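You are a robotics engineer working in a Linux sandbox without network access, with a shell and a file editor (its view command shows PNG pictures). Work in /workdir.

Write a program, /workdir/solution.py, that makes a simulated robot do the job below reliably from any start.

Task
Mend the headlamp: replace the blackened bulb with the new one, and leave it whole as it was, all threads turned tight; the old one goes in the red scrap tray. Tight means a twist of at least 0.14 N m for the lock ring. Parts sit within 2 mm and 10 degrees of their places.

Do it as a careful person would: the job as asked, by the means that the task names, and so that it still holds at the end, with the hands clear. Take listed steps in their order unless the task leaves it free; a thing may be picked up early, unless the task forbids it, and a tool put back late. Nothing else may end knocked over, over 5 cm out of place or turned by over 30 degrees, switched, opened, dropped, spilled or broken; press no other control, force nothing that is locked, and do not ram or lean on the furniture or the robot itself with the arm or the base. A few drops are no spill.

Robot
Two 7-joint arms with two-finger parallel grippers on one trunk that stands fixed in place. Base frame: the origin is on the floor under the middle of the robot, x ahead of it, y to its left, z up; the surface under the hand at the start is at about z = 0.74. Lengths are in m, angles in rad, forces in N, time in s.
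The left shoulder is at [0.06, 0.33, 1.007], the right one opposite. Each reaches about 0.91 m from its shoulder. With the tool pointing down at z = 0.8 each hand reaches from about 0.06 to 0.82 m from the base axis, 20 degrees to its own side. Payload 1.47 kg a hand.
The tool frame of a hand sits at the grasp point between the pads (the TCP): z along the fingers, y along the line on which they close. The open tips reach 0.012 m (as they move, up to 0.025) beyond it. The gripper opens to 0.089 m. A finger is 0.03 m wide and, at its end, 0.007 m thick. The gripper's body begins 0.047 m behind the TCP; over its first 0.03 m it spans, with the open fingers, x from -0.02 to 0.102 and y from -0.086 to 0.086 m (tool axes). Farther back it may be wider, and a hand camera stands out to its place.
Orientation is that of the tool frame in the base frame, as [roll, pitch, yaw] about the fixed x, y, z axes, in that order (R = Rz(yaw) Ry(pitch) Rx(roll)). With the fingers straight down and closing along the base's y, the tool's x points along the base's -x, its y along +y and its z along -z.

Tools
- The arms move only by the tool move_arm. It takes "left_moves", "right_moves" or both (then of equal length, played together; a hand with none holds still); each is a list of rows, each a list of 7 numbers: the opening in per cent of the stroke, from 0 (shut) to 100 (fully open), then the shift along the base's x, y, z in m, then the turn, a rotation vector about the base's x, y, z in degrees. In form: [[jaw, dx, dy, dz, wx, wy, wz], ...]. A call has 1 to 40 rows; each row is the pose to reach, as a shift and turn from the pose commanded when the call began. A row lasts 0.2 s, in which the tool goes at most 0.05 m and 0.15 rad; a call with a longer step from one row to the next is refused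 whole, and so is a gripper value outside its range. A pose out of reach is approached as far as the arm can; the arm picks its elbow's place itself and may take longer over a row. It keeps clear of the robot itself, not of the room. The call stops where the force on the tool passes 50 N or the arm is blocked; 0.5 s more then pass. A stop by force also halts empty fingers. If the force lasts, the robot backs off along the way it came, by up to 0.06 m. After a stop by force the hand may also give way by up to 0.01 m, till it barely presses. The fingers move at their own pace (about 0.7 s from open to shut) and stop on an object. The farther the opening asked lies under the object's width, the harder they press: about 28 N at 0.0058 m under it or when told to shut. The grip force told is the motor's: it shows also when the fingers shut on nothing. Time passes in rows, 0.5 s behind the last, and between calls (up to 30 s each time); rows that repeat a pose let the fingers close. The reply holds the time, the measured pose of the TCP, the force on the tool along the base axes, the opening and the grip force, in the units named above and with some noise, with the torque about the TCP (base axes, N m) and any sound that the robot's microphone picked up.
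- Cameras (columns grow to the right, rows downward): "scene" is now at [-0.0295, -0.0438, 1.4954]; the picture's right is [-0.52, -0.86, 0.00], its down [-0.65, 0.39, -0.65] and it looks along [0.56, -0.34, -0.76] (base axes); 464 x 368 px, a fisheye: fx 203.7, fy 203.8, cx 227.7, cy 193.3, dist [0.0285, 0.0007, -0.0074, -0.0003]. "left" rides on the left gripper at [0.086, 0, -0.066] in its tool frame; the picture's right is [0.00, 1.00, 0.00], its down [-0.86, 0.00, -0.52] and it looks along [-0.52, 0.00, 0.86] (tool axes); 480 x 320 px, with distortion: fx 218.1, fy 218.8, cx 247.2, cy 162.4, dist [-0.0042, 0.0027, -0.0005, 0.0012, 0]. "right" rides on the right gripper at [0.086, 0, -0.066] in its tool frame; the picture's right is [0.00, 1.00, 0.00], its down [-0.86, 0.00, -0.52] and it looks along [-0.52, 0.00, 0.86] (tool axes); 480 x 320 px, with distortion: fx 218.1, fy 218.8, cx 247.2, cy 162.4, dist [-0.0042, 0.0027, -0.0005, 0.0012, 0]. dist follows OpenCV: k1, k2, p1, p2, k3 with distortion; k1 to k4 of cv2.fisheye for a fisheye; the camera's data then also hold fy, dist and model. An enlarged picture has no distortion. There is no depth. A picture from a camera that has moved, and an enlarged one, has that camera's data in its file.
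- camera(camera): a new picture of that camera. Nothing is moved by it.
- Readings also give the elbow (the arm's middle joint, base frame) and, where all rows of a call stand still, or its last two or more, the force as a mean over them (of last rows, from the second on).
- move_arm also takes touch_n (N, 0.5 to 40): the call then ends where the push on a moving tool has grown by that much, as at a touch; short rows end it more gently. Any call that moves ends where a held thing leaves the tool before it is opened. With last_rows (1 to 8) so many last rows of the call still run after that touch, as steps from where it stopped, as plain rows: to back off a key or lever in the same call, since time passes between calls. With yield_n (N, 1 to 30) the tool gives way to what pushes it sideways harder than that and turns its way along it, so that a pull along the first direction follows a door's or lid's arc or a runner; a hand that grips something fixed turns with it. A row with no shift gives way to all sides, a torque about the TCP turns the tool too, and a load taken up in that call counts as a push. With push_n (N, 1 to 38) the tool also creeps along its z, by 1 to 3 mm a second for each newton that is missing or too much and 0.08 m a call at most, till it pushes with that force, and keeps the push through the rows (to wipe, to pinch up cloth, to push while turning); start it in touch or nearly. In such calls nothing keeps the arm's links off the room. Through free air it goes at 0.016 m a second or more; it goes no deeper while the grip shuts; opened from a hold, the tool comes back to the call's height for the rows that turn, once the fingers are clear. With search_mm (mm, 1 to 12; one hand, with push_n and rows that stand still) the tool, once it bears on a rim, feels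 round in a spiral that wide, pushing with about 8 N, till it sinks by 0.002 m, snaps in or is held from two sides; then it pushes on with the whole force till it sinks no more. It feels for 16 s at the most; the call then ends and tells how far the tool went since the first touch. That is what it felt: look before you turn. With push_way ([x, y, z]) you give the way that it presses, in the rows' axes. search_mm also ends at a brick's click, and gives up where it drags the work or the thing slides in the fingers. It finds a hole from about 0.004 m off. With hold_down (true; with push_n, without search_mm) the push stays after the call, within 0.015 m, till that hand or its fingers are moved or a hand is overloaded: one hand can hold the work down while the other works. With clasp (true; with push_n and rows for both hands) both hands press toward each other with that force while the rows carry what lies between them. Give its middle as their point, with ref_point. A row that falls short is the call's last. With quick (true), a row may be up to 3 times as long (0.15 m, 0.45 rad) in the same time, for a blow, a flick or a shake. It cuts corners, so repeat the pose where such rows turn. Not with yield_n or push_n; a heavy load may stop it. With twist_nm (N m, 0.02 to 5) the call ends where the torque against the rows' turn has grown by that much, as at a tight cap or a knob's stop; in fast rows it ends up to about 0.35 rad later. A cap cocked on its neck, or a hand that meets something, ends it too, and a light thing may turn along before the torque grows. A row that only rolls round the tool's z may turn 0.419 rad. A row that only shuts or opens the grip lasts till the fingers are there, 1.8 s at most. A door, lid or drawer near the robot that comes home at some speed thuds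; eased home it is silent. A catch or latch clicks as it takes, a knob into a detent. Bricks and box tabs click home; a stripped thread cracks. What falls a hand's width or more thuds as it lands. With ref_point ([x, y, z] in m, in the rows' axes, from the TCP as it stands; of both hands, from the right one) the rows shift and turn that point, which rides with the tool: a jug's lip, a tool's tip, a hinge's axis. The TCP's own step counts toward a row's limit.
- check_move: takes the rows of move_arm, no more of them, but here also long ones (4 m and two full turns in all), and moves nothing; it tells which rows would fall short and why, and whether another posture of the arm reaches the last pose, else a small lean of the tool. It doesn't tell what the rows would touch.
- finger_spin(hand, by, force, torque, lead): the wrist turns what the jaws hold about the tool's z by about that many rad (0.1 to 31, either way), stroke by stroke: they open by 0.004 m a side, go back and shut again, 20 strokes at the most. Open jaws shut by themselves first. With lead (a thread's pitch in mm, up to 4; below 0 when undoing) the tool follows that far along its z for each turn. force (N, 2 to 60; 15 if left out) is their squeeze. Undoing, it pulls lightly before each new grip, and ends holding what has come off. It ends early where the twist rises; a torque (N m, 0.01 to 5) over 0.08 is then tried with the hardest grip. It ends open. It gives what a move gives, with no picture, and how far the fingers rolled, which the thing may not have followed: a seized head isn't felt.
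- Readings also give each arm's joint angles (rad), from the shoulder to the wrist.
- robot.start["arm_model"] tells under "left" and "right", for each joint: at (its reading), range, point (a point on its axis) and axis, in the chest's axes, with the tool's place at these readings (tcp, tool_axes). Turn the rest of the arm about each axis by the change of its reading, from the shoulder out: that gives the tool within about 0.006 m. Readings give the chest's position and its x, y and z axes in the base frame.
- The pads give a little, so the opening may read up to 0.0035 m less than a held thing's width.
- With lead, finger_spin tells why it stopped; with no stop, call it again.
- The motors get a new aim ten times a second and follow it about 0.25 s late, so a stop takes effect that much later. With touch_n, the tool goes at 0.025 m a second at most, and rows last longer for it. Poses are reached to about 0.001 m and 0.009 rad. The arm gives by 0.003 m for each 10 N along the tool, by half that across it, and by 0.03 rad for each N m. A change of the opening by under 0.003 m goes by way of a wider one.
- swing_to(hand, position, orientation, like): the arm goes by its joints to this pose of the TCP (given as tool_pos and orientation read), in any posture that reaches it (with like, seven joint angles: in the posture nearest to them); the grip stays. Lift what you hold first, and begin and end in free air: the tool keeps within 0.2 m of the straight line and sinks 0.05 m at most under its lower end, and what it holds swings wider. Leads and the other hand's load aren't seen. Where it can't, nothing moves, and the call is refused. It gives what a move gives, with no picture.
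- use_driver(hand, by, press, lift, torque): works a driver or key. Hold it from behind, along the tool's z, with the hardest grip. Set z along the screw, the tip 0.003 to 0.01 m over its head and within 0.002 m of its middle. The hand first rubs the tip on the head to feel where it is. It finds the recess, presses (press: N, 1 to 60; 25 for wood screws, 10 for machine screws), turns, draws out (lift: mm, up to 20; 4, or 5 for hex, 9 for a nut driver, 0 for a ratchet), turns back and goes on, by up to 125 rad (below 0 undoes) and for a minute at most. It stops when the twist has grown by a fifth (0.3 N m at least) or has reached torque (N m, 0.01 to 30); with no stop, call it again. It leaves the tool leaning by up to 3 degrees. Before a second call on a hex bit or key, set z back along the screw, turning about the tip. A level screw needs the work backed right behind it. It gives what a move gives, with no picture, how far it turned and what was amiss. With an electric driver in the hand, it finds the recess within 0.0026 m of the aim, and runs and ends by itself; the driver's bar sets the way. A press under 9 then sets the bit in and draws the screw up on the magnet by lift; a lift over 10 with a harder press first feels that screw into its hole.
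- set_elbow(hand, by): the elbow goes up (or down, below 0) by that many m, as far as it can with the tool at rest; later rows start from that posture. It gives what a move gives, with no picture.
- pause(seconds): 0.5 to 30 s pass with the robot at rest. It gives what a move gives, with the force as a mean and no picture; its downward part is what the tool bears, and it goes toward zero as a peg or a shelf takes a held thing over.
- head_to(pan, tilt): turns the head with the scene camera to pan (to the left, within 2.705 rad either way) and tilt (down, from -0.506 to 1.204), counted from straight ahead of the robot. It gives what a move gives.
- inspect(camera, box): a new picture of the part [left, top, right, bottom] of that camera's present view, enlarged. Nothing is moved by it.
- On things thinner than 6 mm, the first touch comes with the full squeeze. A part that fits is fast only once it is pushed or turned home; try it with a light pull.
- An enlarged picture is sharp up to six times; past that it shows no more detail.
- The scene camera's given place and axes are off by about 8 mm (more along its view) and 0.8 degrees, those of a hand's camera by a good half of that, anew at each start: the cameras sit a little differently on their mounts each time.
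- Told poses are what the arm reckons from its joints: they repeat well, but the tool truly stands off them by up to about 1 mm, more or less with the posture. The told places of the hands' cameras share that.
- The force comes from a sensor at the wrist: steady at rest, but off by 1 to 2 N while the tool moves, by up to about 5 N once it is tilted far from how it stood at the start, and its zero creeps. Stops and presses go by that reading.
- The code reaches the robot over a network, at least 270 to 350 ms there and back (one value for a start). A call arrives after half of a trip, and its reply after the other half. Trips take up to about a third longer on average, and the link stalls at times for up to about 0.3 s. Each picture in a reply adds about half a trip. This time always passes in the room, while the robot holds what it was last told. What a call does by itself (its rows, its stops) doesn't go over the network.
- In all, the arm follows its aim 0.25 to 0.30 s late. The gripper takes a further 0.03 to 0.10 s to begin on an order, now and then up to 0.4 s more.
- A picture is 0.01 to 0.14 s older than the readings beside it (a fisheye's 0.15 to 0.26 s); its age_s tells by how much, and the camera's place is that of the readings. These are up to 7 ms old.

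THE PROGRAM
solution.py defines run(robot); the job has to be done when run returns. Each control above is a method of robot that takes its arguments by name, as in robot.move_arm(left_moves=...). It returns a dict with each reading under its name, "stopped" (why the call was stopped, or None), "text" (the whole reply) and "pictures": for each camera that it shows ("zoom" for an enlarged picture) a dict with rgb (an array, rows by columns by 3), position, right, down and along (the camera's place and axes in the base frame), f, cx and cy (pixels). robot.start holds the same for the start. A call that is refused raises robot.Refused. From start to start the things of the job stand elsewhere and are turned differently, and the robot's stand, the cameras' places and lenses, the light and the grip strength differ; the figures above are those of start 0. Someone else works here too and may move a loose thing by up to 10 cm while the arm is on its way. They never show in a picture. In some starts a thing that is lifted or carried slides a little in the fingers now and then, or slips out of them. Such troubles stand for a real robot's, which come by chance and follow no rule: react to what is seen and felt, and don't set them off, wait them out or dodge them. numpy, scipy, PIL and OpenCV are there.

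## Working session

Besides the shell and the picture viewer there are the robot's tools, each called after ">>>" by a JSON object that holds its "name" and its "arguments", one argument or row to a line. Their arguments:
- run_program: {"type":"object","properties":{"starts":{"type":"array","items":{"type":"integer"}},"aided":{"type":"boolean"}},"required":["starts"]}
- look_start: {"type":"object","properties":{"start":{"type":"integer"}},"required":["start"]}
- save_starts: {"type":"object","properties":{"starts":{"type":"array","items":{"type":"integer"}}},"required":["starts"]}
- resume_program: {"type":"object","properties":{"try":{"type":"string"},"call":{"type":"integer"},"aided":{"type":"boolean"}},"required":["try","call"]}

Start 0 reads:
time: 0.0
left_tool_pos: [0.4578, 0.0688, 1.1432]
left_orientation: [-3.141, -0.002, -3.142]
left_contact_force: [0.0, 0.0, 0.0]
left_wrist_torque: [0.0, 0.0, 0.0]
left_width: 0.0888
left_grasp_force: 0.1
left_joint angles: [0.469, 0.031, 0.113, 1.497, -0.003, 1.614, -2.557]
left_elbow: [0.1121, 0.297, 1.2981]
right_tool_pos: [0.3202, -0.2254, 1.1437]
right_orientation: [-3.141, 0.0, 3.141]
right_contact_force: [0.0, 0.0, 0.0]
right_wrist_torque: [0.0, 0.0, 0.0]
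right_width: 0.0888
right_grasp_force: 0.1
right_joint angles: [1.133, -0.724, -0.431, 2.066, -0.284, 1.745, -2.391]
right_elbow: [0.0129, -0.4831, 1.2581]
chest position: [-0.0001, 0.0002, 1.0069]
chest axes: [[1.0, 0.0004, 0.0], [-0.0004, 1.0, 0.0], [0.0, 0.0, 1.0]]
head pan, tilt: [-0.545, 0.857]
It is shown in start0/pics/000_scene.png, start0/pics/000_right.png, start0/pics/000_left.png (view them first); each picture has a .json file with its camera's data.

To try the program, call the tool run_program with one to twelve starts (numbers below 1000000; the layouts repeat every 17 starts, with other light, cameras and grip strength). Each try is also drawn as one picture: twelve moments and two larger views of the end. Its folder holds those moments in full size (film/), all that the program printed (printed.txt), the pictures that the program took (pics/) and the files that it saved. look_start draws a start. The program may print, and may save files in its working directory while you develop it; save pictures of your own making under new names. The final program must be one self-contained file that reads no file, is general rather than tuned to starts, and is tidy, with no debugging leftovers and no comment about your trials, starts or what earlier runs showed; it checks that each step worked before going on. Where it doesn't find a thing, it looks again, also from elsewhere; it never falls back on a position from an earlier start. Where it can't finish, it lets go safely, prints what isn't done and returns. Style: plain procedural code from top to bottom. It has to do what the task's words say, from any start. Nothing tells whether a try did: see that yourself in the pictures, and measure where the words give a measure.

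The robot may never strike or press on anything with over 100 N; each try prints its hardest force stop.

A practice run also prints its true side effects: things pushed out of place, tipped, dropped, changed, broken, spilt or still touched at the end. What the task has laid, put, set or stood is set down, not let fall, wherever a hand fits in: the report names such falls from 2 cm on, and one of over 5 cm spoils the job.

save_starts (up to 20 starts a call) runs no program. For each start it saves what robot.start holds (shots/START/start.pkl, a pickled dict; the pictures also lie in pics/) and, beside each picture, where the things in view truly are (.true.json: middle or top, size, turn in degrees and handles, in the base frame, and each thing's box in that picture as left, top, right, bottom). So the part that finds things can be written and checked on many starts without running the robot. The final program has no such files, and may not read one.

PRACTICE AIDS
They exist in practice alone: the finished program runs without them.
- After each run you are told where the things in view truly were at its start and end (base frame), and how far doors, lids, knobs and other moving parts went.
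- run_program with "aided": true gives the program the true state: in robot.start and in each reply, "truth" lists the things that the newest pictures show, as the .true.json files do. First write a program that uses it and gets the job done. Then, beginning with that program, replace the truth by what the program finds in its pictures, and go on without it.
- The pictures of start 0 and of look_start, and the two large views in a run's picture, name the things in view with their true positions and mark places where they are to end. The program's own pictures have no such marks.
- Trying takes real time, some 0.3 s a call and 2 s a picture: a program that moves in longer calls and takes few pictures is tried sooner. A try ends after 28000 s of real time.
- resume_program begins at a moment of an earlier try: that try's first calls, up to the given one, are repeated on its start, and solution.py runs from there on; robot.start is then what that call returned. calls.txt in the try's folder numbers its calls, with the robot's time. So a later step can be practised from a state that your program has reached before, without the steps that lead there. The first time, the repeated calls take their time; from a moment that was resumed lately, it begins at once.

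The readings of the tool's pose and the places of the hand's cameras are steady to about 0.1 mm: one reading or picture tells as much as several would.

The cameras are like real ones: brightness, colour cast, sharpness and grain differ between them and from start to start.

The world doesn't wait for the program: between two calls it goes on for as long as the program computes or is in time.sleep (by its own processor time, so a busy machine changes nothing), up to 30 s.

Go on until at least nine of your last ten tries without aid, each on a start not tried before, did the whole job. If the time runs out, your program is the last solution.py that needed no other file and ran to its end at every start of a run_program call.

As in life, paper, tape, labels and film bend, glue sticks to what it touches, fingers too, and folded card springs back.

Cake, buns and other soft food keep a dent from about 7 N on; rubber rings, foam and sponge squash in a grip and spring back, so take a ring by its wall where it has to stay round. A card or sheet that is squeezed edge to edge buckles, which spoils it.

```bash
cd /workdir; ls -laR . | head -50; cat start0/pics/*.json; nproc; python3 -V
```

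```text
.:
total 16
drwxr-xr-x  4 agent agent 4096 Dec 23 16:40 .
drwxr-xr-x 22 root  root  4096 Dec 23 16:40 ..
drwxr-xr-x  2 agent agent 4096 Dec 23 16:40 pics
drwxr-xr-x  3 agent agent 4096 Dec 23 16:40 start0

./pics:
total 8
drwxr-xr-x 2 agent agent 4096 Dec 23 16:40 .
drwxr-xr-x 4 agent agent 4096 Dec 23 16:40 ..

./start0:
total 12
drwxr-xr-x 3 agent agent 4096 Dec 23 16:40 .
drwxr-xr-x 4 agent agent 4096 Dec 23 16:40 ..
drwxr-xr-x 2 agent agent 4096 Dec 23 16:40 pics

./start0/pics:
total 672
drwxr-xr-x 2 agent agent   4096 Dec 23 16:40 .
drwxr-xr-x 3 agent agent   4096 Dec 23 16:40 ..
-rw-r--r-- 1 agent agent    276 Jan  1  1970 000_left.json
-rw-r--r-- 1 agent agent 193574 Jan  1  1970 000_left.png
-rw-r--r-- 1 agent agent    272 Jan  1  1970 000_right.json
-rw-r--r-- 1 agent agent 214533 Jan  1  1970 000_right.png
-rw-r--r-- 1 agent agent    275 Jan  1  1970 000_scene.json
-rw-r--r-- 1 agent agent 250163 Jan  1  1970 000_scene.png
{"position": [0.3711, 0.0681, 1.2085], "right": [0.0009, 1.0, -0.0003], "down": [0.8563, -0.0006, 0.5164], "along": [0.5164, -0.0007, -0.8563], "f": 218.1, "cx": 247.2, "cy": 162.4, "fy": 218.8, "dist": [-0.0042, 0.0027, -0.0005, 0.0012, 0], "model": "radial", "age_s": 0.024}{"position": [0.2343, -0.2257, 1.2099], "right": [0.0007, 1.0, -0.0016], "down": [0.856, 0.0002, 0.517], "along": [0.517, -0.0017, -0.856], "f": 218.1, "cx": 247.2, "cy": 162.4, "fy": 218.8, "dist": [-0.0042, 0.0027, -0.0005, 0.0012, 0], "model": "radial", "age_s": 0.032}{"position": [-0.0295, -0.0438, 1.4954], "right": [-0.5172, -0.8559, 0.0], "down": [-0.6469, 0.391, -0.6547], "along": [0.5603, -0.3386, -0.7559], "f": 203.7, "cx": 227.7, "cy": 193.3, "fy": 203.8, "dist": [0.0285, 0.0007, -0.0074, -0.0003], "model": "fisheye", "age_s": 0.2}2
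Python 3.13.15
```

View /workdir/start0/pics/000_scene.png

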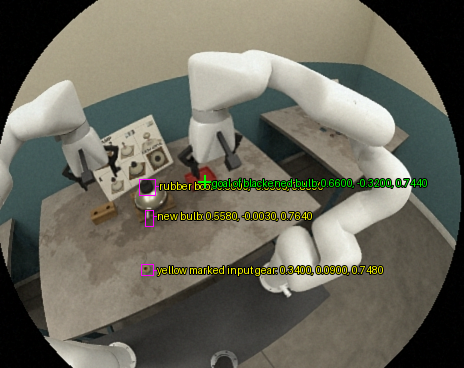

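View /workdir/start0/pics/000_right.png

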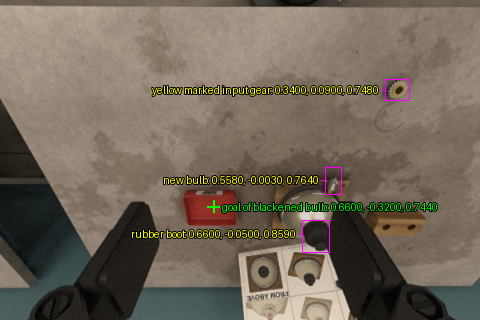

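View /workdir/start0/pics/000_left.png

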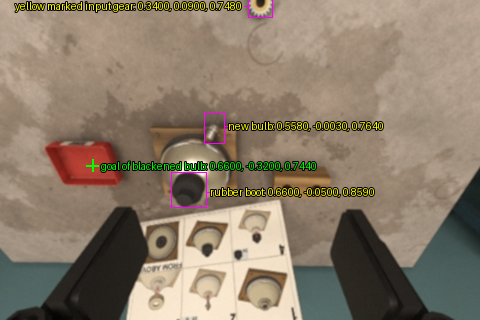

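>>> {"name": "save_starts", "arguments": {
  "starts": [0,1,2,3,4,5,6,7,8,9,10,11,12,13,14,15,16]
}}

```text
shots/0: start.pkl, pics/000_scene.true.json, pics/000_right.true.json, pics/000_left.true.json
shots/1: start.pkl, pics/000_scene.true.json, pics/000_right.true.json, pics/000_left.true.json
shots/2: start.pkl, pics/000_scene.true.json, pics/000_right.true.json, pics/000_left.true.json
shots/3: start.pkl, pics/000_scene.true.json, pics/000_right.true.json, pics/000_left.true.json
shots/4: start.pkl, pics/000_scene.true.json, pics/000_right.true.json, pics/000_left.true.json
shots/5: start.pkl, pics/000_scene.true.json, pics/000_right.true.json, pics/000_left.true.json
shots/6: start.pkl, pics/000_scene.true.json, pics/000_right.true.json, pics/000_left.true.json
shots/7: start.pkl, pics/000_scene.true.json, pics/000_right.true.json, pics/000_left.true.json
shots/8: start.pkl, pics/000_scene.true.json, pics/000_right.true.json, pics/000_left.true.json
shots/9: start.pkl, pics/000_scene.true.json, pics/000_right.true.json, pics/000_left.true.json
shots/10: start.pkl, pics/000_scene.true.json, pics/000_right.true.json, pics/000_left.true.json
shots/11: start.pkl, pics/000_scene.true.json, pics/000_right.true.json, pics/000_left.true.json
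shots/12: start.pkl, pics/000_scene.true.json, pics/000_right.true.json, pics/000_left.true.json
shots/13: start.pkl, pics/000_scene.true.json, pics/000_right.true.json, pics/000_left.true.json
shots/14: start.pkl, pics/000_scene.true.json, pics/000_right.true.json, pics/000_left.true.json
shots/15: start.pkl, pics/000_scene.true.json, pics/000_right.true.json, pics/000_left.true.json
shots/16: start.pkl, pics/000_scene.true.json, pics/000_right.true.json, pics/000_left.true.json
```

```bash
cd /workdir; ls shots/0 shots/0/pics; cat shots/0/pics/000_scene.true.json; echo; cat shots/0/pics/000_left.true.json; echo; python3 -c "
import pickle
d=pickle.load(open('shots/0/start.pkl','rb'))
for k,v in d.items():
    if k=='pictures':
        for c,p in v.items(): print(c,{a:(b if a!='rgb' else b.shape) for a,b in p.items()})
    else: print(k,repr(v))
"
```

```text
shots/0:
pics
start.pkl

shots/0/pics:
000_left.json
000_left.png
000_left.true.json
000_right.json
000_right.png
000_right.true.json
000_scene.json
000_scene.png
000_scene.true.json
{"time_s": 0.0, "things": [{"name": "new bulb", "centre": [0.558, -0.003, 0.764], "size": [0.04, 0.035, 0.071], "yaw": 21.0, "tilt": 52, "foot_top_z": [0.721, 0.806], "box": [145, 210, 153, 226]}, {"name": "rubber boot", "centre": [0.66, -0.05, 0.859], "size": [0.064, 0.064, 0.052], "yaw": -90.0, "tilt": 0, "foot_top_z": [0.833, 0.885], "box": [139, 179, 155, 195]}, {"name": "scrap", "top": [0.66, -0.32, 0.744], "size": [0.134, 0.104], "yaw": -90.0}, {"name": "yellow marked input gear", "centre": [0.34, 0.09, 0.748], "size": [0.041, 0.041, 0.017], "yaw": -102.0, "tilt": 0, "foot_top_z": [0.74, 0.757], "box": [141, 264, 153, 275]}]}
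{"time_s": 0.0, "things": [{"name": "new bulb", "centre": [0.558, -0.003, 0.764], "size": [0.04, 0.035, 0.071], "yaw": 21.0, "tilt": 52, "foot_top_z": [0.721, 0.806], "box": [204, 112, 224, 143]}, {"name": "rubber boot", "centre": [0.66, -0.05, 0.859], "size": [0.064, 0.064, 0.052], "yaw": -90.0, "tilt": 0, "foot_top_z": [0.833, 0.885], "box": [171, 172, 206, 207]}, {"name": "scrap", "top": [0.66, -0.32, 0.744], "size": [0.134, 0.104], "yaw": -90.0}, {"name": "yellow marked input gear", "centre": [0.34, 0.09, 0.748], "size": [0.041, 0.041, 0.017], "yaw": -102.0, "tilt": 0, "foot_top_z": [0.74, 0.757], "box": [248, -5, 272, 17]}]}
stopped None
text 'time: 0.0\nleft_tool_pos: [0.4578, 0.0688, 1.1432]\nleft_orientation: [-3.141, -0.002, -3.142]\nleft_contact_force: [0.0, 0.0, 0.0]\nleft_wrist_torque: [0.0, 0.0, 0.0]\nleft_width: 0.0888\nleft_grasp_force: 0.1\nleft_joint angles: [0.469, 0.031, 0.113, 1.497, -0.003, 1.614, -2.557]\nleft_elbow: [0.1121, 0.297, 1.2981]\nright_tool_pos: [0.3202, -0.2254, 1.1437]\nright_orientation: [-3.141, 0.0, 3.141]\nright_contact_force: [0.0, 0.0, 0.0]\nright_wrist_torque: [0.0, 0.0, 0.0]\nright_width: 0.0888\nright_grasp_force: 0.1\nright_joint angles: [1.133, -0.724, -0.431, 2.066, -0.284, 1.745, -2.391]\nright_elbow: [0.0129, -0.4831, 1.2581]\nchest position: [-0.0001, 0.0002, 1.0069]\nchest axes: [[1.0, 0.0004, 0.0], [-0.0004, 1.0, 0.0], [0.0, 0.0, 1.0]]\nhead pan, tilt: [-0.545, 0.857]'
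time 0.0
left_tool_pos [0.4578, 0.0688, 1.1432]
left_orientation [-3.141, -0.002, -3.142]
left_contact_force [0.0, 0.0, 0.0]
left_wrist_torque [0.0, 0.0, 0.0]
left_width 0.0888
left_grasp_force 0.1
left_joint angles [0.469, 0.031, 0.113, 1.497, -0.003, 1.614, -2.557]
left_elbow [0.1121, 0.297, 1.2981]
right_tool_pos [0.3202, -0.2254, 1.1437]
right_orientation [-3.141, 0.0, 3.141]
right_contact_force [0.0, 0.0, 0.0]
right_wrist_torque [0.0, 0.0, 0.0]
right_width 0.0888
right_grasp_force 0.1
right_joint angles [1.133, -0.724, -0.431, 2.066, -0.284, 1.745, -2.391]
right_elbow [0.0129, -0.4831, 1.2581]
chest position [-0.0001, 0.0002, 1.0069]
chest axes [[1.0, 0.0004, 0.0], [-0.0004, 1.0, 0.0], [0.0, 0.0, 1.0]]
head pan, tilt [-0.545, 0.857]
scene {'position': array([-0.0295, -0.0438,  1.4954]), 'right': array([-0.5172, -0.8559,  0.    ]), 'down': array([-0.6469,  0.391 , -0.6547]), 'along': array([ 0.5603, -0.3386, -0.7559]), 'f': 203.7, 'cx': 227.7, 'cy': 193.3, 'fy': 203.8, 'dist': array([ 0.0285,  0.0007, -0.0074, -0.0003]), 'model': 'fisheye', 'age_s': 0.2, 'rgb': (368, 464, 3)}
right {'position': array([ 0.2343, -0.2257,  1.2099]), 'right': array([ 7.0e-04,  1.0e+00, -1.6e-03]), 'down': array([8.56e-01, 2.00e-04, 5.17e-01]), 'along': array([ 0.517 , -0.0017, -0.856 ]), 'f': 218.1, 'cx': 247.2, 'cy': 162.4, 'fy': 218.8, 'dist': array([-0.0042,  0.0027, -0.0005,  0.0012,  0.    ]), 'model': 'radial', 'age_s': 0.032, 'rgb': (320, 480, 3)}
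left {'position': array([0.3711, 0.0681, 1.2085]), 'right': array([ 9.e-04,  1.e+00, -3.e-04]), 'down': array([ 8.563e-01, -6.000e-04,  5.164e-01]), 'along': array([ 5.164e-01, -7.000e-04, -8.563e-01]), 'f': 218.1, 'cx': 247.2, 'cy': 162.4, 'fy': 218.8, 'dist': array([-0.0042,  0.0027, -0.0005,  0.0012,  0.    ]), 'model': 'radial', 'age_s': 0.024, 'rgb': (320, 480, 3)}
arm_model {'left': {'at': [0.47019, 0.03089, 0.11414, 1.49802, -0.00332, 1.6146, -2.55726], 'range': [[-3.05433, 3.05433], [-2.02458, 2.05949], [-3.05433, 3.05433], [-0.05236, 3.15905], [-3.05433, 3.05433], [-1.65806, 3.10669], [-3.05433, 3.05433]], 'point': [[0.06, 0.33, 0.0], [0.06, 0.33, 0.0], [0.068, 0.3259, 0.2929], [0.1118, 0.297, 0.2913], [0.3947, 0.1103, 0.3831], [0.3947, 0.1103, 0.3831], [0.458, 0.0684, 0.286]], 'axis': [[0.0, 0.0, -1.0], [0.453, 0.8915, 0.0], [-0.0275, 0.014, -0.9995], [0.5516, 0.8341, -0.0035], [-0.8335, 0.551, -0.0422], [0.5515, 0.8342, -0.0001], [0.0014, -0.0008, 1.0]], 'slides': [False, False, False, False, False, False, False], 'tcp': [0.4578, 0.0686, 0.1362], 'tool_axes': [[-1.0, -0.0001, 0.0014], [-0.0001, 1.0, 0.0008], [-0.0014, 0.0008, -1.0]]}, 'right': {'at': [1.1322, -0.72396, -0.4304, 2.06717, -0.28431, 1.74481, -2.39128], 'range': [[-3.05433, 3.05433], [-2.02458, 2.05949], [-3.05433, 3.05433], [-0.05236, 3.15905], [-3.05433, 3.05433], [-1.65806, 3.10669], [-3.05433, 3.05433]], 'point': [[0.06, -0.33, 0.0], [0.06, -0.33, 0.0], [-0.0224, -0.5057, 0.2195], [0.0126, -0.4826, 0.2511], [0.2648, -0.2772, 0.3834], [0.2648, -0.2772, 0.3834], [0.3203, -0.2254, 0.2864]], 'axis': [[0.0, 0.0, 1.0], [-0.9053, 0.4247, 0.0], [-0.2813, -0.5996, 0.7492], [-0.69, 0.669, 0.2763], [0.7204, 0.6718, 0.1724], [-0.682, 0.7313, 0.0], [-0.0006, -0.0005, -1.0]], 'slides': [False, False, False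, False, False, False, False], 'tcp': [0.3202, -0.2255, 0.1366], 'tool_axes': [[-1.0, -0.0002, 0.0006], [-0.0002, 1.0, -0.0005], [-0.0006, -0.0005, -1.0]]}}
```

```bash
cd /workdir; python3 -c "
import pickle,json
for s in range(17):
    d=pickle.load(open(f'shots/{s}/start.pkl','rb'))
    print(s,d['left_tool_pos'],d['right_tool_pos'],d['head pan, tilt'],d['chest position'])
    seen={}
    for c in ['scene','left','right']:
        for t in json.load(open(f'shots/{s}/pics/000_{c}.true.json'))['things']:
            seen[t['name']]=t
    for n,t in seen.items(): print('    ',n,t.get('centre',t.get('top')),t['size'],t['yaw'],t.get('tilt'))
"
python3 -c "
from PIL import Image
W=Image.new('RGB',(464*4,368*3))
for i in range(12):
    W.paste(Image.open(f'/workdir/shots/{i}/pics/000_scene.png'),((i%4)*464,(i//4)*368))
W.save('/tmp/m.png')
"
```

```text
0 [0.4578, 0.0688, 1.1432] [0.3202, -0.2254, 1.1437] [-0.545, 0.857] [-0.0001, 0.0002, 1.0069]
     new bulb [0.558, -0.003, 0.764] [0.04, 0.035, 0.071] 21.0 52
     rubber boot [0.66, -0.05, 0.859] [0.064, 0.064, 0.052] -90.0 0
     scrap [0.66, -0.32, 0.744] [0.134, 0.104] -90.0 None
     yellow marked input gear [0.34, 0.09, 0.748] [0.041, 0.041, 0.017] -102.0 0
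1 [0.3839, 0.0774, 1.0992] [0.3492, -0.177, 1.106] [-0.08, 0.834] [-0.0002, 0.0001, 1.0071]
     new bulb [0.677, 0.079, 0.775] [0.04, 0.035, 0.071] 91.0 0
     rubber boot [0.66, -0.05, 0.859] [0.064, 0.064, 0.052] -90.0 0
     scrap [0.66, -0.32, 0.744] [0.134, 0.104] -90.0 None
     yellow marked input gear [0.34, 0.09, 0.748] [0.041, 0.041, 0.017] -102.0 0
2 [0.4487, 0.1123, 1.0562] [0.3912, -0.2472, 1.0696] [-0.262, 0.838] [0.0, -0.0001, 1.007]
     new bulb [0.669, 0.068, 0.775] [0.04, 0.035, 0.071] 134.0 0
     rubber boot [0.66, -0.05, 0.859] [0.064, 0.064, 0.052] -90.0 0
     scrap [0.66, -0.32, 0.744] [0.134, 0.104] -90.0 None
     yellow marked input gear [0.34, 0.09, 0.748] [0.041, 0.041, 0.017] -102.0 0
     bulb block [0.7, 0.2, 0.765] [0.13, 0.06, 0.05] -90.0 0
     red scrap tray [0.66, -0.32, 0.755] [0.14, 0.11, 0.03] -90.0 0
3 [0.4109, 0.2132, 1.0436] [0.4272, -0.1784, 1.0439] [0.038, 0.965] [-0.0, 0.0002, 1.0071]
     new bulb [0.707, 0.18, 0.775] [0.04, 0.035, 0.071] 56.0 0
     rubber boot [0.66, 0.05, 0.859] [0.064, 0.064, 0.052] -90.0 0
     scrap [0.66, -0.22, 0.744] [0.134, 0.104] -90.0 None
     yellow marked input gear [0.34, 0.19, 0.748] [0.041, 0.041, 0.017] -102.0 0
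     red scrap tray [0.66, -0.22, 0.755] [0.14, 0.11, 0.03] -90.0 0
     bulb block [0.7, 0.3, 0.765] [0.13, 0.06, 0.05] -90.0 0
4 [0.3934, 0.2444, 1.0657] [0.3851, -0.0705, 1.0817] [0.11, 0.785] [-0.0001, 0.0, 1.0068]
     new bulb [0.605, 0.305, 0.775] [0.04, 0.035, 0.071] -93.0 0
     rubber boot [0.66, 0.1, 0.859] [0.064, 0.064, 0.052] -90.0 0
     scrap [0.66, -0.17, 0.744] [0.134, 0.104] -90.0 None
     yellow marked input gear [0.34, 0.24, 0.748] [0.041, 0.041, 0.017] -102.0 0
     bulb block [0.7, 0.35, 0.765] [0.13, 0.06, 0.05] -90.0 0
     red scrap tray [0.66, -0.17, 0.755] [0.14, 0.11, 0.03] -90.0 0
5 [0.4463, 0.1209, 1.0352] [0.3928, -0.2429, 1.1154] [-0.457, 0.84] [-0.0, 0.0, 1.007]
     new bulb [0.704, 0.083, 0.775] [0.04, 0.035, 0.071] 157.0 0
     rubber boot [0.66, -0.05, 0.859] [0.064, 0.064, 0.052] -90.0 0
     scrap [0.66, -0.32, 0.744] [0.134, 0.104] -90.0 None
     yellow marked input gear [0.34, 0.09, 0.748] [0.041, 0.041, 0.017] -102.0 0
     bulb block [0.7, 0.2, 0.765] [0.13, 0.06, 0.05] -90.0 0
6 [0.4328, 0.1641, 1.0712] [0.4061, -0.2221, 1.0699] [0.293, 0.965] [-0.0, 0.0001, 1.0071]
     new bulb [0.479, 0.067, 0.775] [0.04, 0.035, 0.071] -93.0 0
     rubber boot [0.66, 0.05, 0.859] [0.064, 0.064, 0.052] -90.0 0
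     scrap [0.66, -0.22, 0.744] [0.134, 0.104] -90.0 None
     yellow marked input gear [0.34, 0.19, 0.748] [0.041, 0.041, 0.017] -102.0 0
     red scrap tray [0.66, -0.22, 0.755] [0.14, 0.11, 0.03] -90.0 0
     bulb block [0.7, 0.3, 0.765] [0.13, 0.06, 0.05] -90.0 0
7 [0.3332, 0.2058, 1.1408] [0.3808, -0.0881, 1.0589] [0.059, 0.833] [-0.0, -0.0001, 1.0069]
     new bulb [0.547, 0.143, 0.775] [0.04, 0.035, 0.071] -137.0 0
     rubber boot [0.66, 0.15, 0.859] [0.064, 0.064, 0.052] -90.0 0
     scrap [0.66, -0.12, 0.744] [0.134, 0.104] -90.0 None
     yellow marked input gear [0.34, 0.29, 0.748] [0.041, 0.041, 0.017] -102.0 0
     red scrap tray [0.66, -0.12, 0.755] [0.14, 0.11, 0.03] -90.0 0
8 [0.4075, 0.2202, 1.0508] [0.3467, -0.1807, 1.1049] [0.382, 0.45] [-0.0, -0.0001, 1.0072]
     new bulb [0.675, 0.17, 0.775] [0.04, 0.035, 0.071] 71.0 0
     rubber boot [0.66, 0.05, 0.859] [0.064, 0.064, 0.052] -90.0 0
     scrap [0.66, -0.22, 0.744] [0.134, 0.104] -90.0 None
     yellow marked input gear [0.34, 0.19, 0.748] [0.041, 0.041, 0.017] -102.0 0
     bulb block [0.7, 0.3, 0.765] [0.13, 0.06, 0.05] -90.0 0
9 [0.3326, 0.2066, 1.1234] [0.4485, -0.1141, 1.0357] [-0.255, 0.461] [0.0002, -0.0, 1.0071]
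     new bulb [0.78, 0.283, 0.751] [0.04, 0.035, 0.071] 76.0 79
     rubber boot [0.66, 0.05, 0.859] [0.064, 0.064, 0.052] -90.0 0
     scrap [0.66, -0.22, 0.744] [0.134, 0.104] -90.0 None
     red scrap tray [0.66, -0.22, 0.755] [0.14, 0.11, 0.03] -90.0 0
     yellow marked input gear [0.34, 0.19, 0.748] [0.041, 0.041, 0.017] -102.0 0
10 [0.4059, 0.2223, 1.1119] [0.366, -0.138, 1.1212] [0.278, 0.934] [-0.0001, -0.0, 1.007]
     new bulb [0.724, 0.256, 0.775] [0.04, 0.035, 0.071] -124.0 0
     rubber boot [0.66, 0.15, 0.859] [0.064, 0.064, 0.052] -90.0 0
     scrap [0.66, -0.12, 0.744] [0.134, 0.104] -90.0 None
     yellow marked input gear [0.34, 0.29, 0.748] [0.041, 0.041, 0.017] -102.0 0
11 [0.4004, 0.2318, 1.0742] [0.3695, -0.129, 1.131] [0.042, 0.822] [-0.0001, -0.0001, 1.007]
     new bulb [0.548, 0.168, 0.775] [0.04, 0.035, 0.071] -153.0 0
     rubber boot [0.66, 0.15, 0.859] [0.064, 0.064, 0.052] -90.0 0
     scrap [0.66, -0.12, 0.744] [0.134, 0.104] -90.0 None
     yellow marked input gear [0.34, 0.29, 0.748] [0.041, 0.041, 0.017] -102.0 0
12 [0.3564, 0.1616, 1.0992] [0.4311, -0.1688, 1.0552] [-0.37, 0.953] [-0.0, -0.0001, 1.0069]
     new bulb [0.695, 0.17, 0.775] [0.04, 0.035, 0.071] 13.0 0
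     rubber boot [0.66, 0.05, 0.859] [0.064, 0.064, 0.052] -90.0 0
     scrap [0.66, -0.22, 0.744] [0.134, 0.104] -90.0 None
     yellow marked input gear [0.34, 0.19, 0.748] [0.041, 0.041, 0.017] -102.0 0
     red scrap tray [0.66, -0.22, 0.755] [0.14, 0.11, 0.03] -90.0 0
13 [0.362, 0.1494, 1.1119] [0.3976, -0.2365, 1.0674] [0.272, 0.82] [-0.0001, -0.0, 1.0069]
     new bulb [0.633, 0.107, 0.775] [0.04, 0.035, 0.071] 171.0 0
     rubber boot [0.66, 0.0, 0.859] [0.064, 0.064, 0.052] -90.0 0
     scrap [0.66, -0.27, 0.744] [0.134, 0.104] -90.0 None
     yellow marked input gear [0.34, 0.14, 0.748] [0.041, 0.041, 0.017] -102.0 0
     red scrap tray [0.66, -0.27, 0.755] [0.14, 0.11, 0.03] -90.0 0
14 [0.3761, 0.1092, 1.1036] [0.4193, -0.1955, 1.0675] [-0.007, 0.838] [-0.0, 0.0, 1.0072]
     new bulb [0.509, 0.168, 0.775] [0.04, 0.035, 0.071] 125.0 0
     rubber boot [0.66, -0.05, 0.859] [0.064, 0.064, 0.052] -90.0 0
     scrap [0.66, -0.32, 0.744] [0.134, 0.104] -90.0 None
     yellow marked input gear [0.34, 0.09, 0.748] [0.041, 0.041, 0.017] -102.0 0
     red scrap tray [0.66, -0.32, 0.755] [0.14, 0.11, 0.03] -90.0 0
15 [0.416, 0.203, 1.0533] [0.419, -0.1977, 1.0819] [-0.216, 1.0] [-0.0, 0.0001, 1.007]
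     new bulb [0.619, 0.209, 0.775] [0.04, 0.035, 0.071] -39.0 0
     rubber boot [0.66, 0.05, 0.859] [0.064, 0.064, 0.052] -90.0 0
     scrap [0.66, -0.22, 0.744] [0.134, 0.104] -90.0 None
     yellow marked input gear [0.34, 0.19, 0.748] [0.041, 0.041, 0.017] -102.0 0
     red scrap tray [0.66, -0.22, 0.755] [0.14, 0.11, 0.03] -90.0 0
     bulb block [0.7, 0.3, 0.765] [0.13, 0.06, 0.05] -90.0 0
16 [0.3604, 0.1523, 1.0971] [0.3816, -0.086, 1.0833] [0.051, 0.977] [-0.0002, 0.0001, 1.007]
     new bulb [0.649, 0.245, 0.775] [0.04, 0.035, 0.071] 14.0 0
     rubber boot [0.66, 0.1, 0.859] [0.064, 0.064, 0.052] -90.0 0
     scrap [0.66, -0.17, 0.744] [0.134, 0.104] -90.0 None
     yellow marked input gear [0.34, 0.24, 0.748] [0.041, 0.041, 0.017] -102.0 0
     red scrap tray [0.66, -0.17, 0.755] [0.14, 0.11, 0.03] -90.0 0
```

View /tmp/m.png

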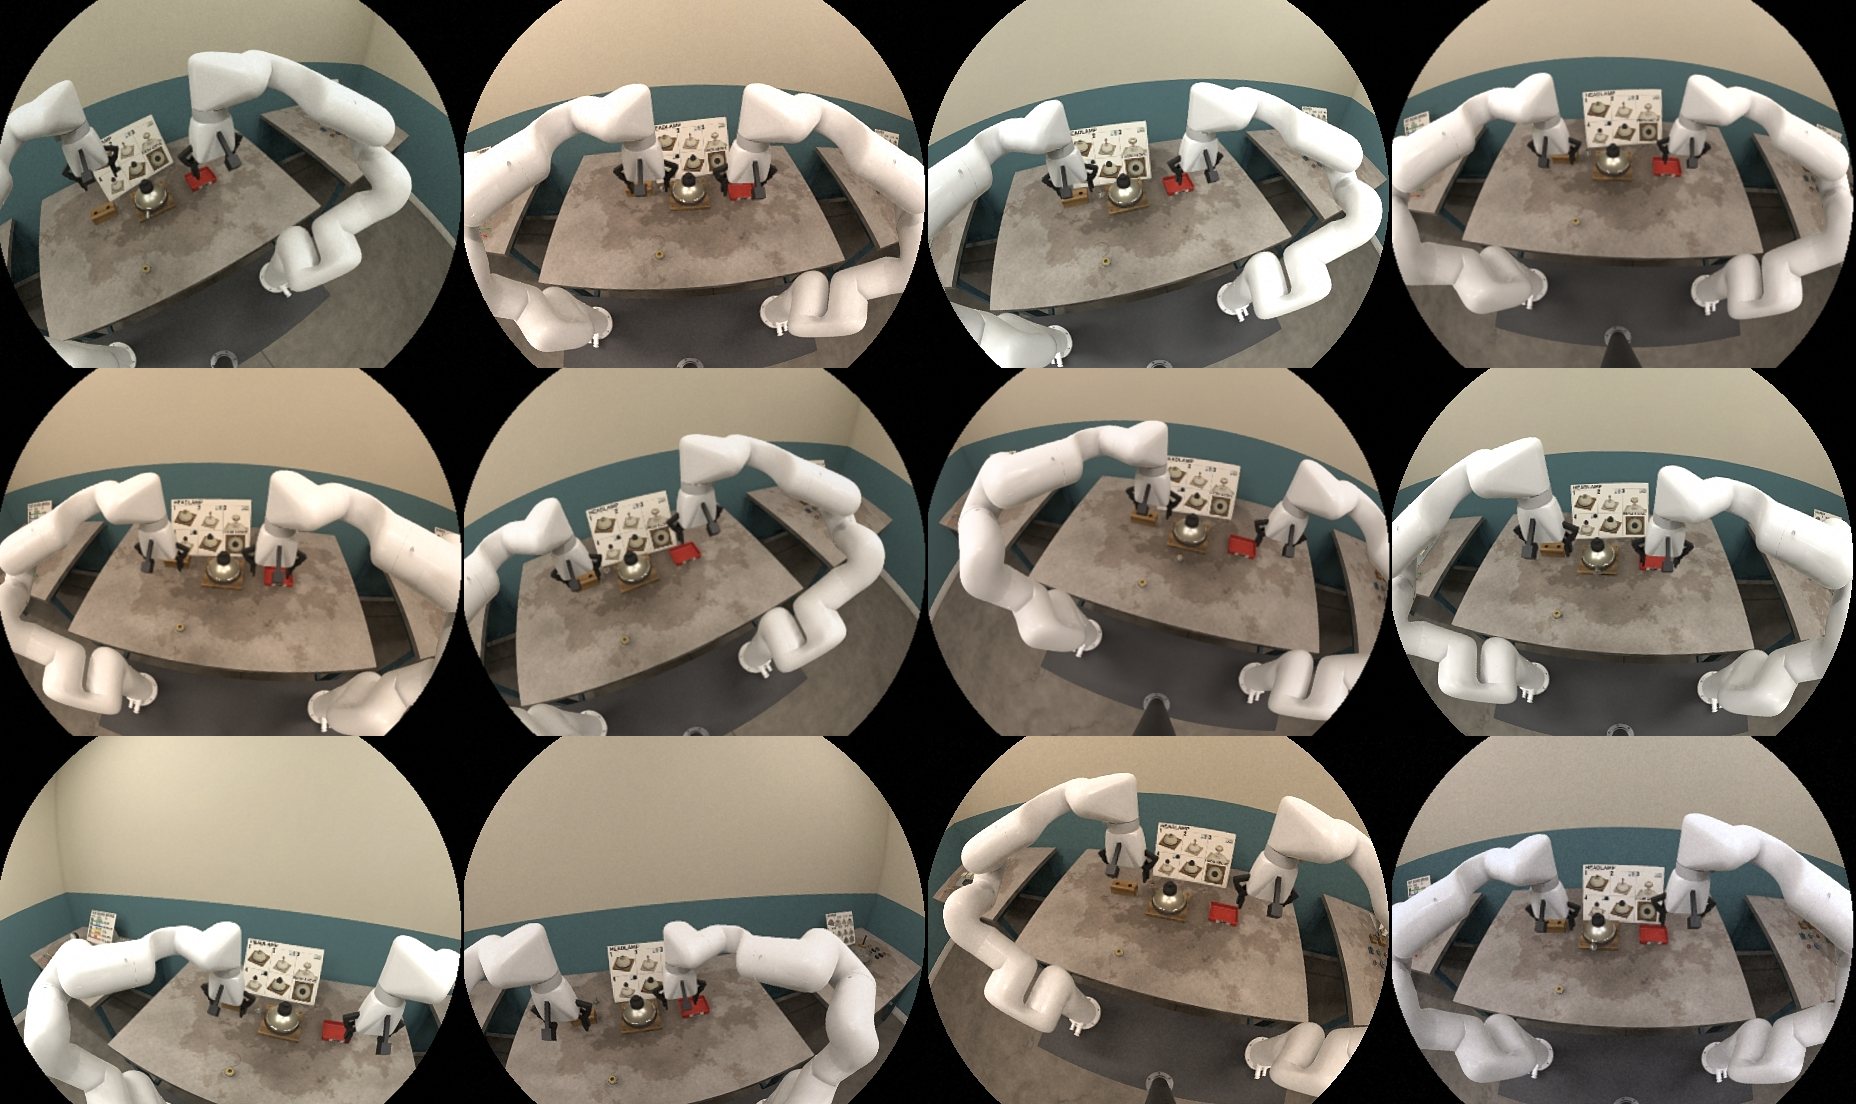

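```bash
mkdir -p /workdir/dev; cd /workdir; cat > dev/lib.py <<'EOF'
import numpy as np, cv2
from scipy.spatial.transform import Rotation as Rot
from PIL import Image

ST = {}
def upd(r):
    ST['r'] = r
    return r
def pose(hand, r=None):
    r = r or ST['r']
    return np.array(r[hand+'_tool_pos'], float), Rot.from_euler('xyz', r[hand+'_orientation'])
def down(yaw=0.0, tilt=0.0):
    return Rot.from_euler('z', yaw, degrees=True) * Rot.from_euler('y', tilt, degrees=True) * Rot.from_matrix(np.diag([-1., 1, -1]))
CMD = {}
JAW = {'left':100,'right':100}
def init(robot):
    upd(robot.start)
    for h in ('left','right'):
        CMD[h] = pose(h)
def go(robot, hand, p=None, R=None, jaw=None, step=0.04, astep=0.13, hold=0, **kw):
    p0, R0 = CMD[hand]
    p = p0 if p is None else np.array(p, float)
    R = R0 if R is None else R
    if jaw is not None: JAW[hand] = jaw
    d = p - p0; w = (R * R0.inv()).as_rotvec()
    n = max(1, int(np.ceil(np.linalg.norm(d)/step)), int(np.ceil(np.linalg.norm(w)/astep)))
    rows = [[JAW[hand], *(d*i/n), *np.degrees(w*i/n)] for i in range(1, n+1)]
    rows += [rows[-1]]*hold
    r = upd(robot.move_arm(**{hand+'_moves': [[float(x) for x in q] for q in rows]}, **kw))
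    CMD[hand] = (p, R) if not r['stopped'] else pose(hand)
    return r
def save(pic, name):
    Image.fromarray(pic['rgb']).save(name+'.png')
EOF
cat > dev/e1.py <<'EOF'
def run(robot):
    init(robot)
    r = robot.inspect(camera='scene', box=[90,110,180,200]); print(r['text'])
    r = go(robot,'right',[0.35,-0.35,1.1])
    r = go(robot,'left',[0.62,0.02,1.05],down(0,0)); print(r['text']); print(r['pictures'].keys())
    r = robot.camera(camera='left'); print(r['text'])
    r = go(robot,'left',[0.68,0.02,1.02],down(0,-25)); print(r['text'])
    r = robot.camera(camera='left')
    r = robot.inspect(camera='left', box=[120,80,360,300]); print(r['text']); print({k:v for k,v in r['pictures']['zoom'].items() if k!='rgb'}, r['pictures']['zoom']['rgb'].shape)
    r = go(robot,'left',[0.6,0.02,0.95],down(0,0)); print(r['text'])
    r = robot.camera(camera='left')
    r = robot.inspect(camera='left', box=[120,80,300,260])
EOF
cat dev/lib.py dev/e1.py > solution.py
```

```text
(no output)
```

>>> {"name": "run_program", "arguments": {
  "starts": [0],
  "aided": true
}}

```text
start 0: the program ran to its end; ended at 11 s after 10 calls; force stops 0; side effects: none; picture: runs/002_start0/film.png
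truly, at the start (base frame, m): new bulb middle [0.558, -0.003, 0.764], turned 21.0 degrees; rubber boot middle [0.66, -0.05, 0.859], turned -90.0 degrees; scrap top [0.66, -0.32, 0.744], turned -90.0 degrees; yellow marked input gear middle [0.34, 0.09, 0.748], turned -102.0 degrees
truly, at the end (base frame, m): new bulb middle [0.558, -0.003, 0.764], turned 21.0 degrees; rubber boot middle [0.66, -0.05, 0.859], turned -90.0 degrees; scrap top [0.66, -0.32, 0.744], turned -90.0 degrees; bulb block middle [0.7, 0.2, 0.765], turned -90.0 degrees; yellow marked input gear middle [0.34, 0.09, 0.748], turned -102.0 degrees; leaflet middle [0.918, -0.021, 0.873], turned -77.0 degrees; red scrap tray middle [0.66, -0.32, 0.755], turned -90.0 degrees
1991]
right_tool_pos: [0.3499, -0.3499, 1.0999]
right_orientation: [-3.141, 0.0, 3.141]
right_contact_force: [-0.1, -0.1, 0.2]
right_wrist_torque: [0.02, -0.02, 0.01]
right_width: 0.0888
right_grasp_force: 0.0
right_joint angles: [1.028, -0.892, -0.627, 2.178, -0.482, 1.731, -2.625]
right_elbow: [-0.018, -0.5179, 1.2239]
left joints allow a turn about the tool's z of: [0.524, -5.934]
chest position: [-0.0002, 0.0002, 1.0069]
chest axes: [[1.0, 0.0, 0.0001], [0.0, 1.0, 0.0], [-0.0001, 0.0, 1.0]]
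head pan, tilt: [-0.545, 0.857]
dict_keys([])
taken
time: 6.8
left_tool_pos: [0.6798, 0.0198, 1.02]
left_orientation: [-3.14, 0.433, -3.137]
left_contact_force: [-0.2, 0.1, -0.2]
left_wrist_torque: [-0.02, -0.03, -0.01]
left_width: 0.0888
left_grasp_force: 0.0
left_joint angles: [0.497, 0.478, 0.031, 1.386, -0.286, 0.916, -2.482]
left_elbow: [0.219, 0.242, 1.243]
right_tool_pos: [0.3501, -0.3499, 1.0998]
right_orientation: [-3.141, 0.0, 3.141]
right_contact_force: [-0.1, -0.2, 0.2]
right_wrist_torque: [0.02, 0.0, 0.0]
right_width: 0.0888
right_grasp_force: 0.1
right_joint angles: [1.028, -0.892, -0.627, 2.178, -0.48, 1.733, -2.625]
right_elbow: [-0.018, -0.5179, 1.2239]
left joints allow a turn about the tool's z of: [0.698, -6.109]
chest position: [-0.0001, 0.0002, 1.0069]
chest axes: [[1.0, 0.0, 0.0], [0.0, 1.0, 0.0], [0.0, 0.0, 1.0]]
head pan, tilt: [-0.545, 0.857]
1.45 times; it has an f, cx and cy of its own
{'position': array([0.5732, 0.0194, 1.0426]), 'right': array([-0.0027,  1.    , -0.0025]), 'down': array([0.5584, 0.0036, 0.8296]), 'along': array([ 0.8296,  0.0009, -0.5584]), 'f': 317.3, 'cx': 250.9, 'cy': 119.6, 'age_s': 0.023} (320, 480, 3)
time: 9.9
left_tool_pos: [0.5998, 0.02, 0.9499]
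left_orientation: [-3.14, -0.002, -3.138]
left_contact_force: [-0.1, -0.2, -0.4]
left_wrist_torque: [0.03, 0.0, 0.01]
left_width: 0.0888
left_grasp_force: 0.0
left_joint angles: [0.428, 0.55, 0.131, 1.34, -0.07, 1.257, -2.578]
left_elbow: [0.2369, 0.242, 1.23]
right_tool_pos: [0.3502, -0.3499, 1.0998]
right_orientation: [-3.141, 0.0, 3.141]
right_contact_force: [0.2, -0.1, 0.4]
right_wrist_torque: [0.0, 0.03, -0.01]
right_width: 0.0888
right_grasp_force: 0.1
right_joint angles: [1.028, -0.892, -0.627, 2.178, -0.48, 1.733, -2.625]
right_elbow: [-0.018, -0.5179, 1.2239]
left joints allow a turn about the tool's z of: [0.524, -6.109]
chest position: [0.0, 0.0002, 1.0069]
chest axes: [[1.0, 0.0, -0.0001], [0.0, 1.0, 0.0], [0.0001, 0.0, 1.0]]
head pan, tilt: [-0.545, 0.857]
```

```bash
cd /workdir; ls -R runs/002_start0; cat runs/002_start0/calls.txt; head -30 runs/002_start0/printed.txt
```

```text
runs/002_start0:
calls.txt
film
film.png
pics
printed.txt
solution.py

runs/002_start0/film:
00_0s.png
01_0s.png
02_0s.png
03_7s.png
04_7s.png
05_7s.png
06_7s.png
07_7s.png
08_7s.png
09_11s.png
10_11s.png
11_11s.png

runs/002_start0/pics:
000_left.json
000_left.png
000_right.json
000_right.png
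000_scene.json
000_scene.png
001_zoom.json
001_zoom.png
004_left.json
004_left.png
007_left.json
007_left.png
008_zoom.json
008_zoom.png
010_left.json
010_left.png
011_zoom.json
011_zoom.png
1 0.2 s inspect
2 2.2 s move_arm
3 4.2 s move_arm
4 4.8 s camera
5 6.8 s move_arm
6 7.2 s camera
7 7.7 s inspect
8 9.9 s move_arm
9 10.3 s camera
10 10.8 s inspect
3.77 times; it has an f, cx and cy of its own
time: 4.2
left_tool_pos: [0.6199, 0.0202, 1.0504]
left_orientation: [-3.141, -0.002, -3.142]
left_contact_force: [-0.3, -0.3, 0.6]
left_wrist_torque: [0.03, -0.04, 0.0]
left_width: 0.0888
left_grasp_force: 0.1
left_joint angles: [0.456, 0.691, 0.103, 0.82, -0.065, 1.632, -2.609]
left_elbow: [0.2619, 0.225, 1.1991]
right_tool_pos: [0.3499, -0.3499, 1.0999]
right_orientation: [-3.141, 0.0, 3.141]
right_contact_force: [-0.1, -0.1, 0.2]
right_wrist_torque: [0.02, -0.02, 0.01]
right_width: 0.0888
right_grasp_force: 0.0
right_joint angles: [1.028, -0.892, -0.627, 2.178, -0.482, 1.731, -2.625]
right_elbow: [-0.018, -0.5179, 1.2239]
left joints allow a turn about the tool's z of: [0.524, -5.934]
chest position: [-0.0002, 0.0002, 1.0069]
chest axes: [[1.0, 0.0, 0.0001], [0.0, 1.0, 0.0], [-0.0001, 0.0, 1.0]]
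head pan, tilt: [-0.545, 0.857]
dict_keys([])
taken
time: 6.8
left_tool_pos: [0.6798, 0.0198, 1.02]
left_orientation: [-3.14, 0.433, -3.137]
left_contact_force: [-0.2, 0.1, -0.2]
left_wrist_torque: [-0.02, -0.03, -0.01]
left_width: 0.0888
```

View /workdir/runs/002_start0/film.png

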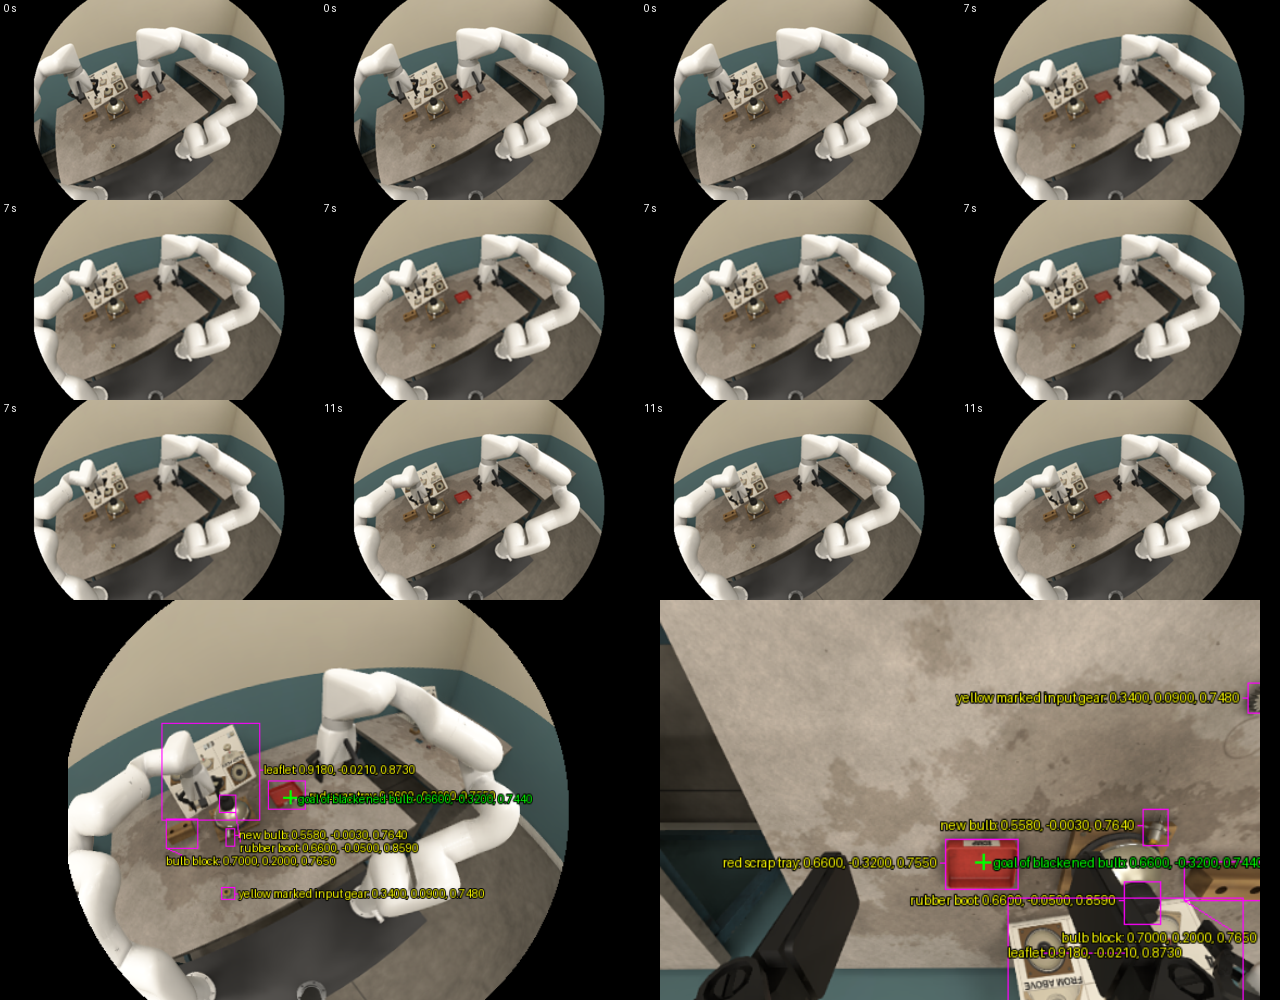

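```bash
cd /workdir; cat > dev/mont.py <<'EOF'
import sys
from PIL import Image, ImageDraw
def mont(files, out, cols=2, scale=2.0, rot=0):
    ims=[Image.open(f).convert('RGB') for f in files]
    w=int(max(i.width for i in ims)*scale); h=int(max(i.height for i in ims)*scale)
    rows=(len(ims)+cols-1)//cols
    W=Image.new('RGB',(w*cols,h*rows))
    for k,(i,f) in enumerate(zip(ims,files)):
        if rot: i=i.rotate(rot)
        i=i.resize((int(i.width*scale),int(i.height*scale)),Image.LANCZOS)
        ImageDraw.Draw(i).text((3,3),'/'.join(f.split('/')[-3:]),fill=(255,255,0))
        W.paste(i,((k%cols)*w,(k//cols)*h))
    W.save(out)
if __name__=='__main__':
    mont(sys.argv[4:],'/tmp/m.png',int(sys.argv[1]),float(sys.argv[2]),int(sys.argv[3]))
EOF
P=runs/002_start0/pics; python3 dev/mont.py 2 2 180 $P/004_left.png $P/007_left.png $P/008_zoom.png $P/010_left.png $P/011_zoom.png $P/001_zoom.png
```

```text
(no output)
```

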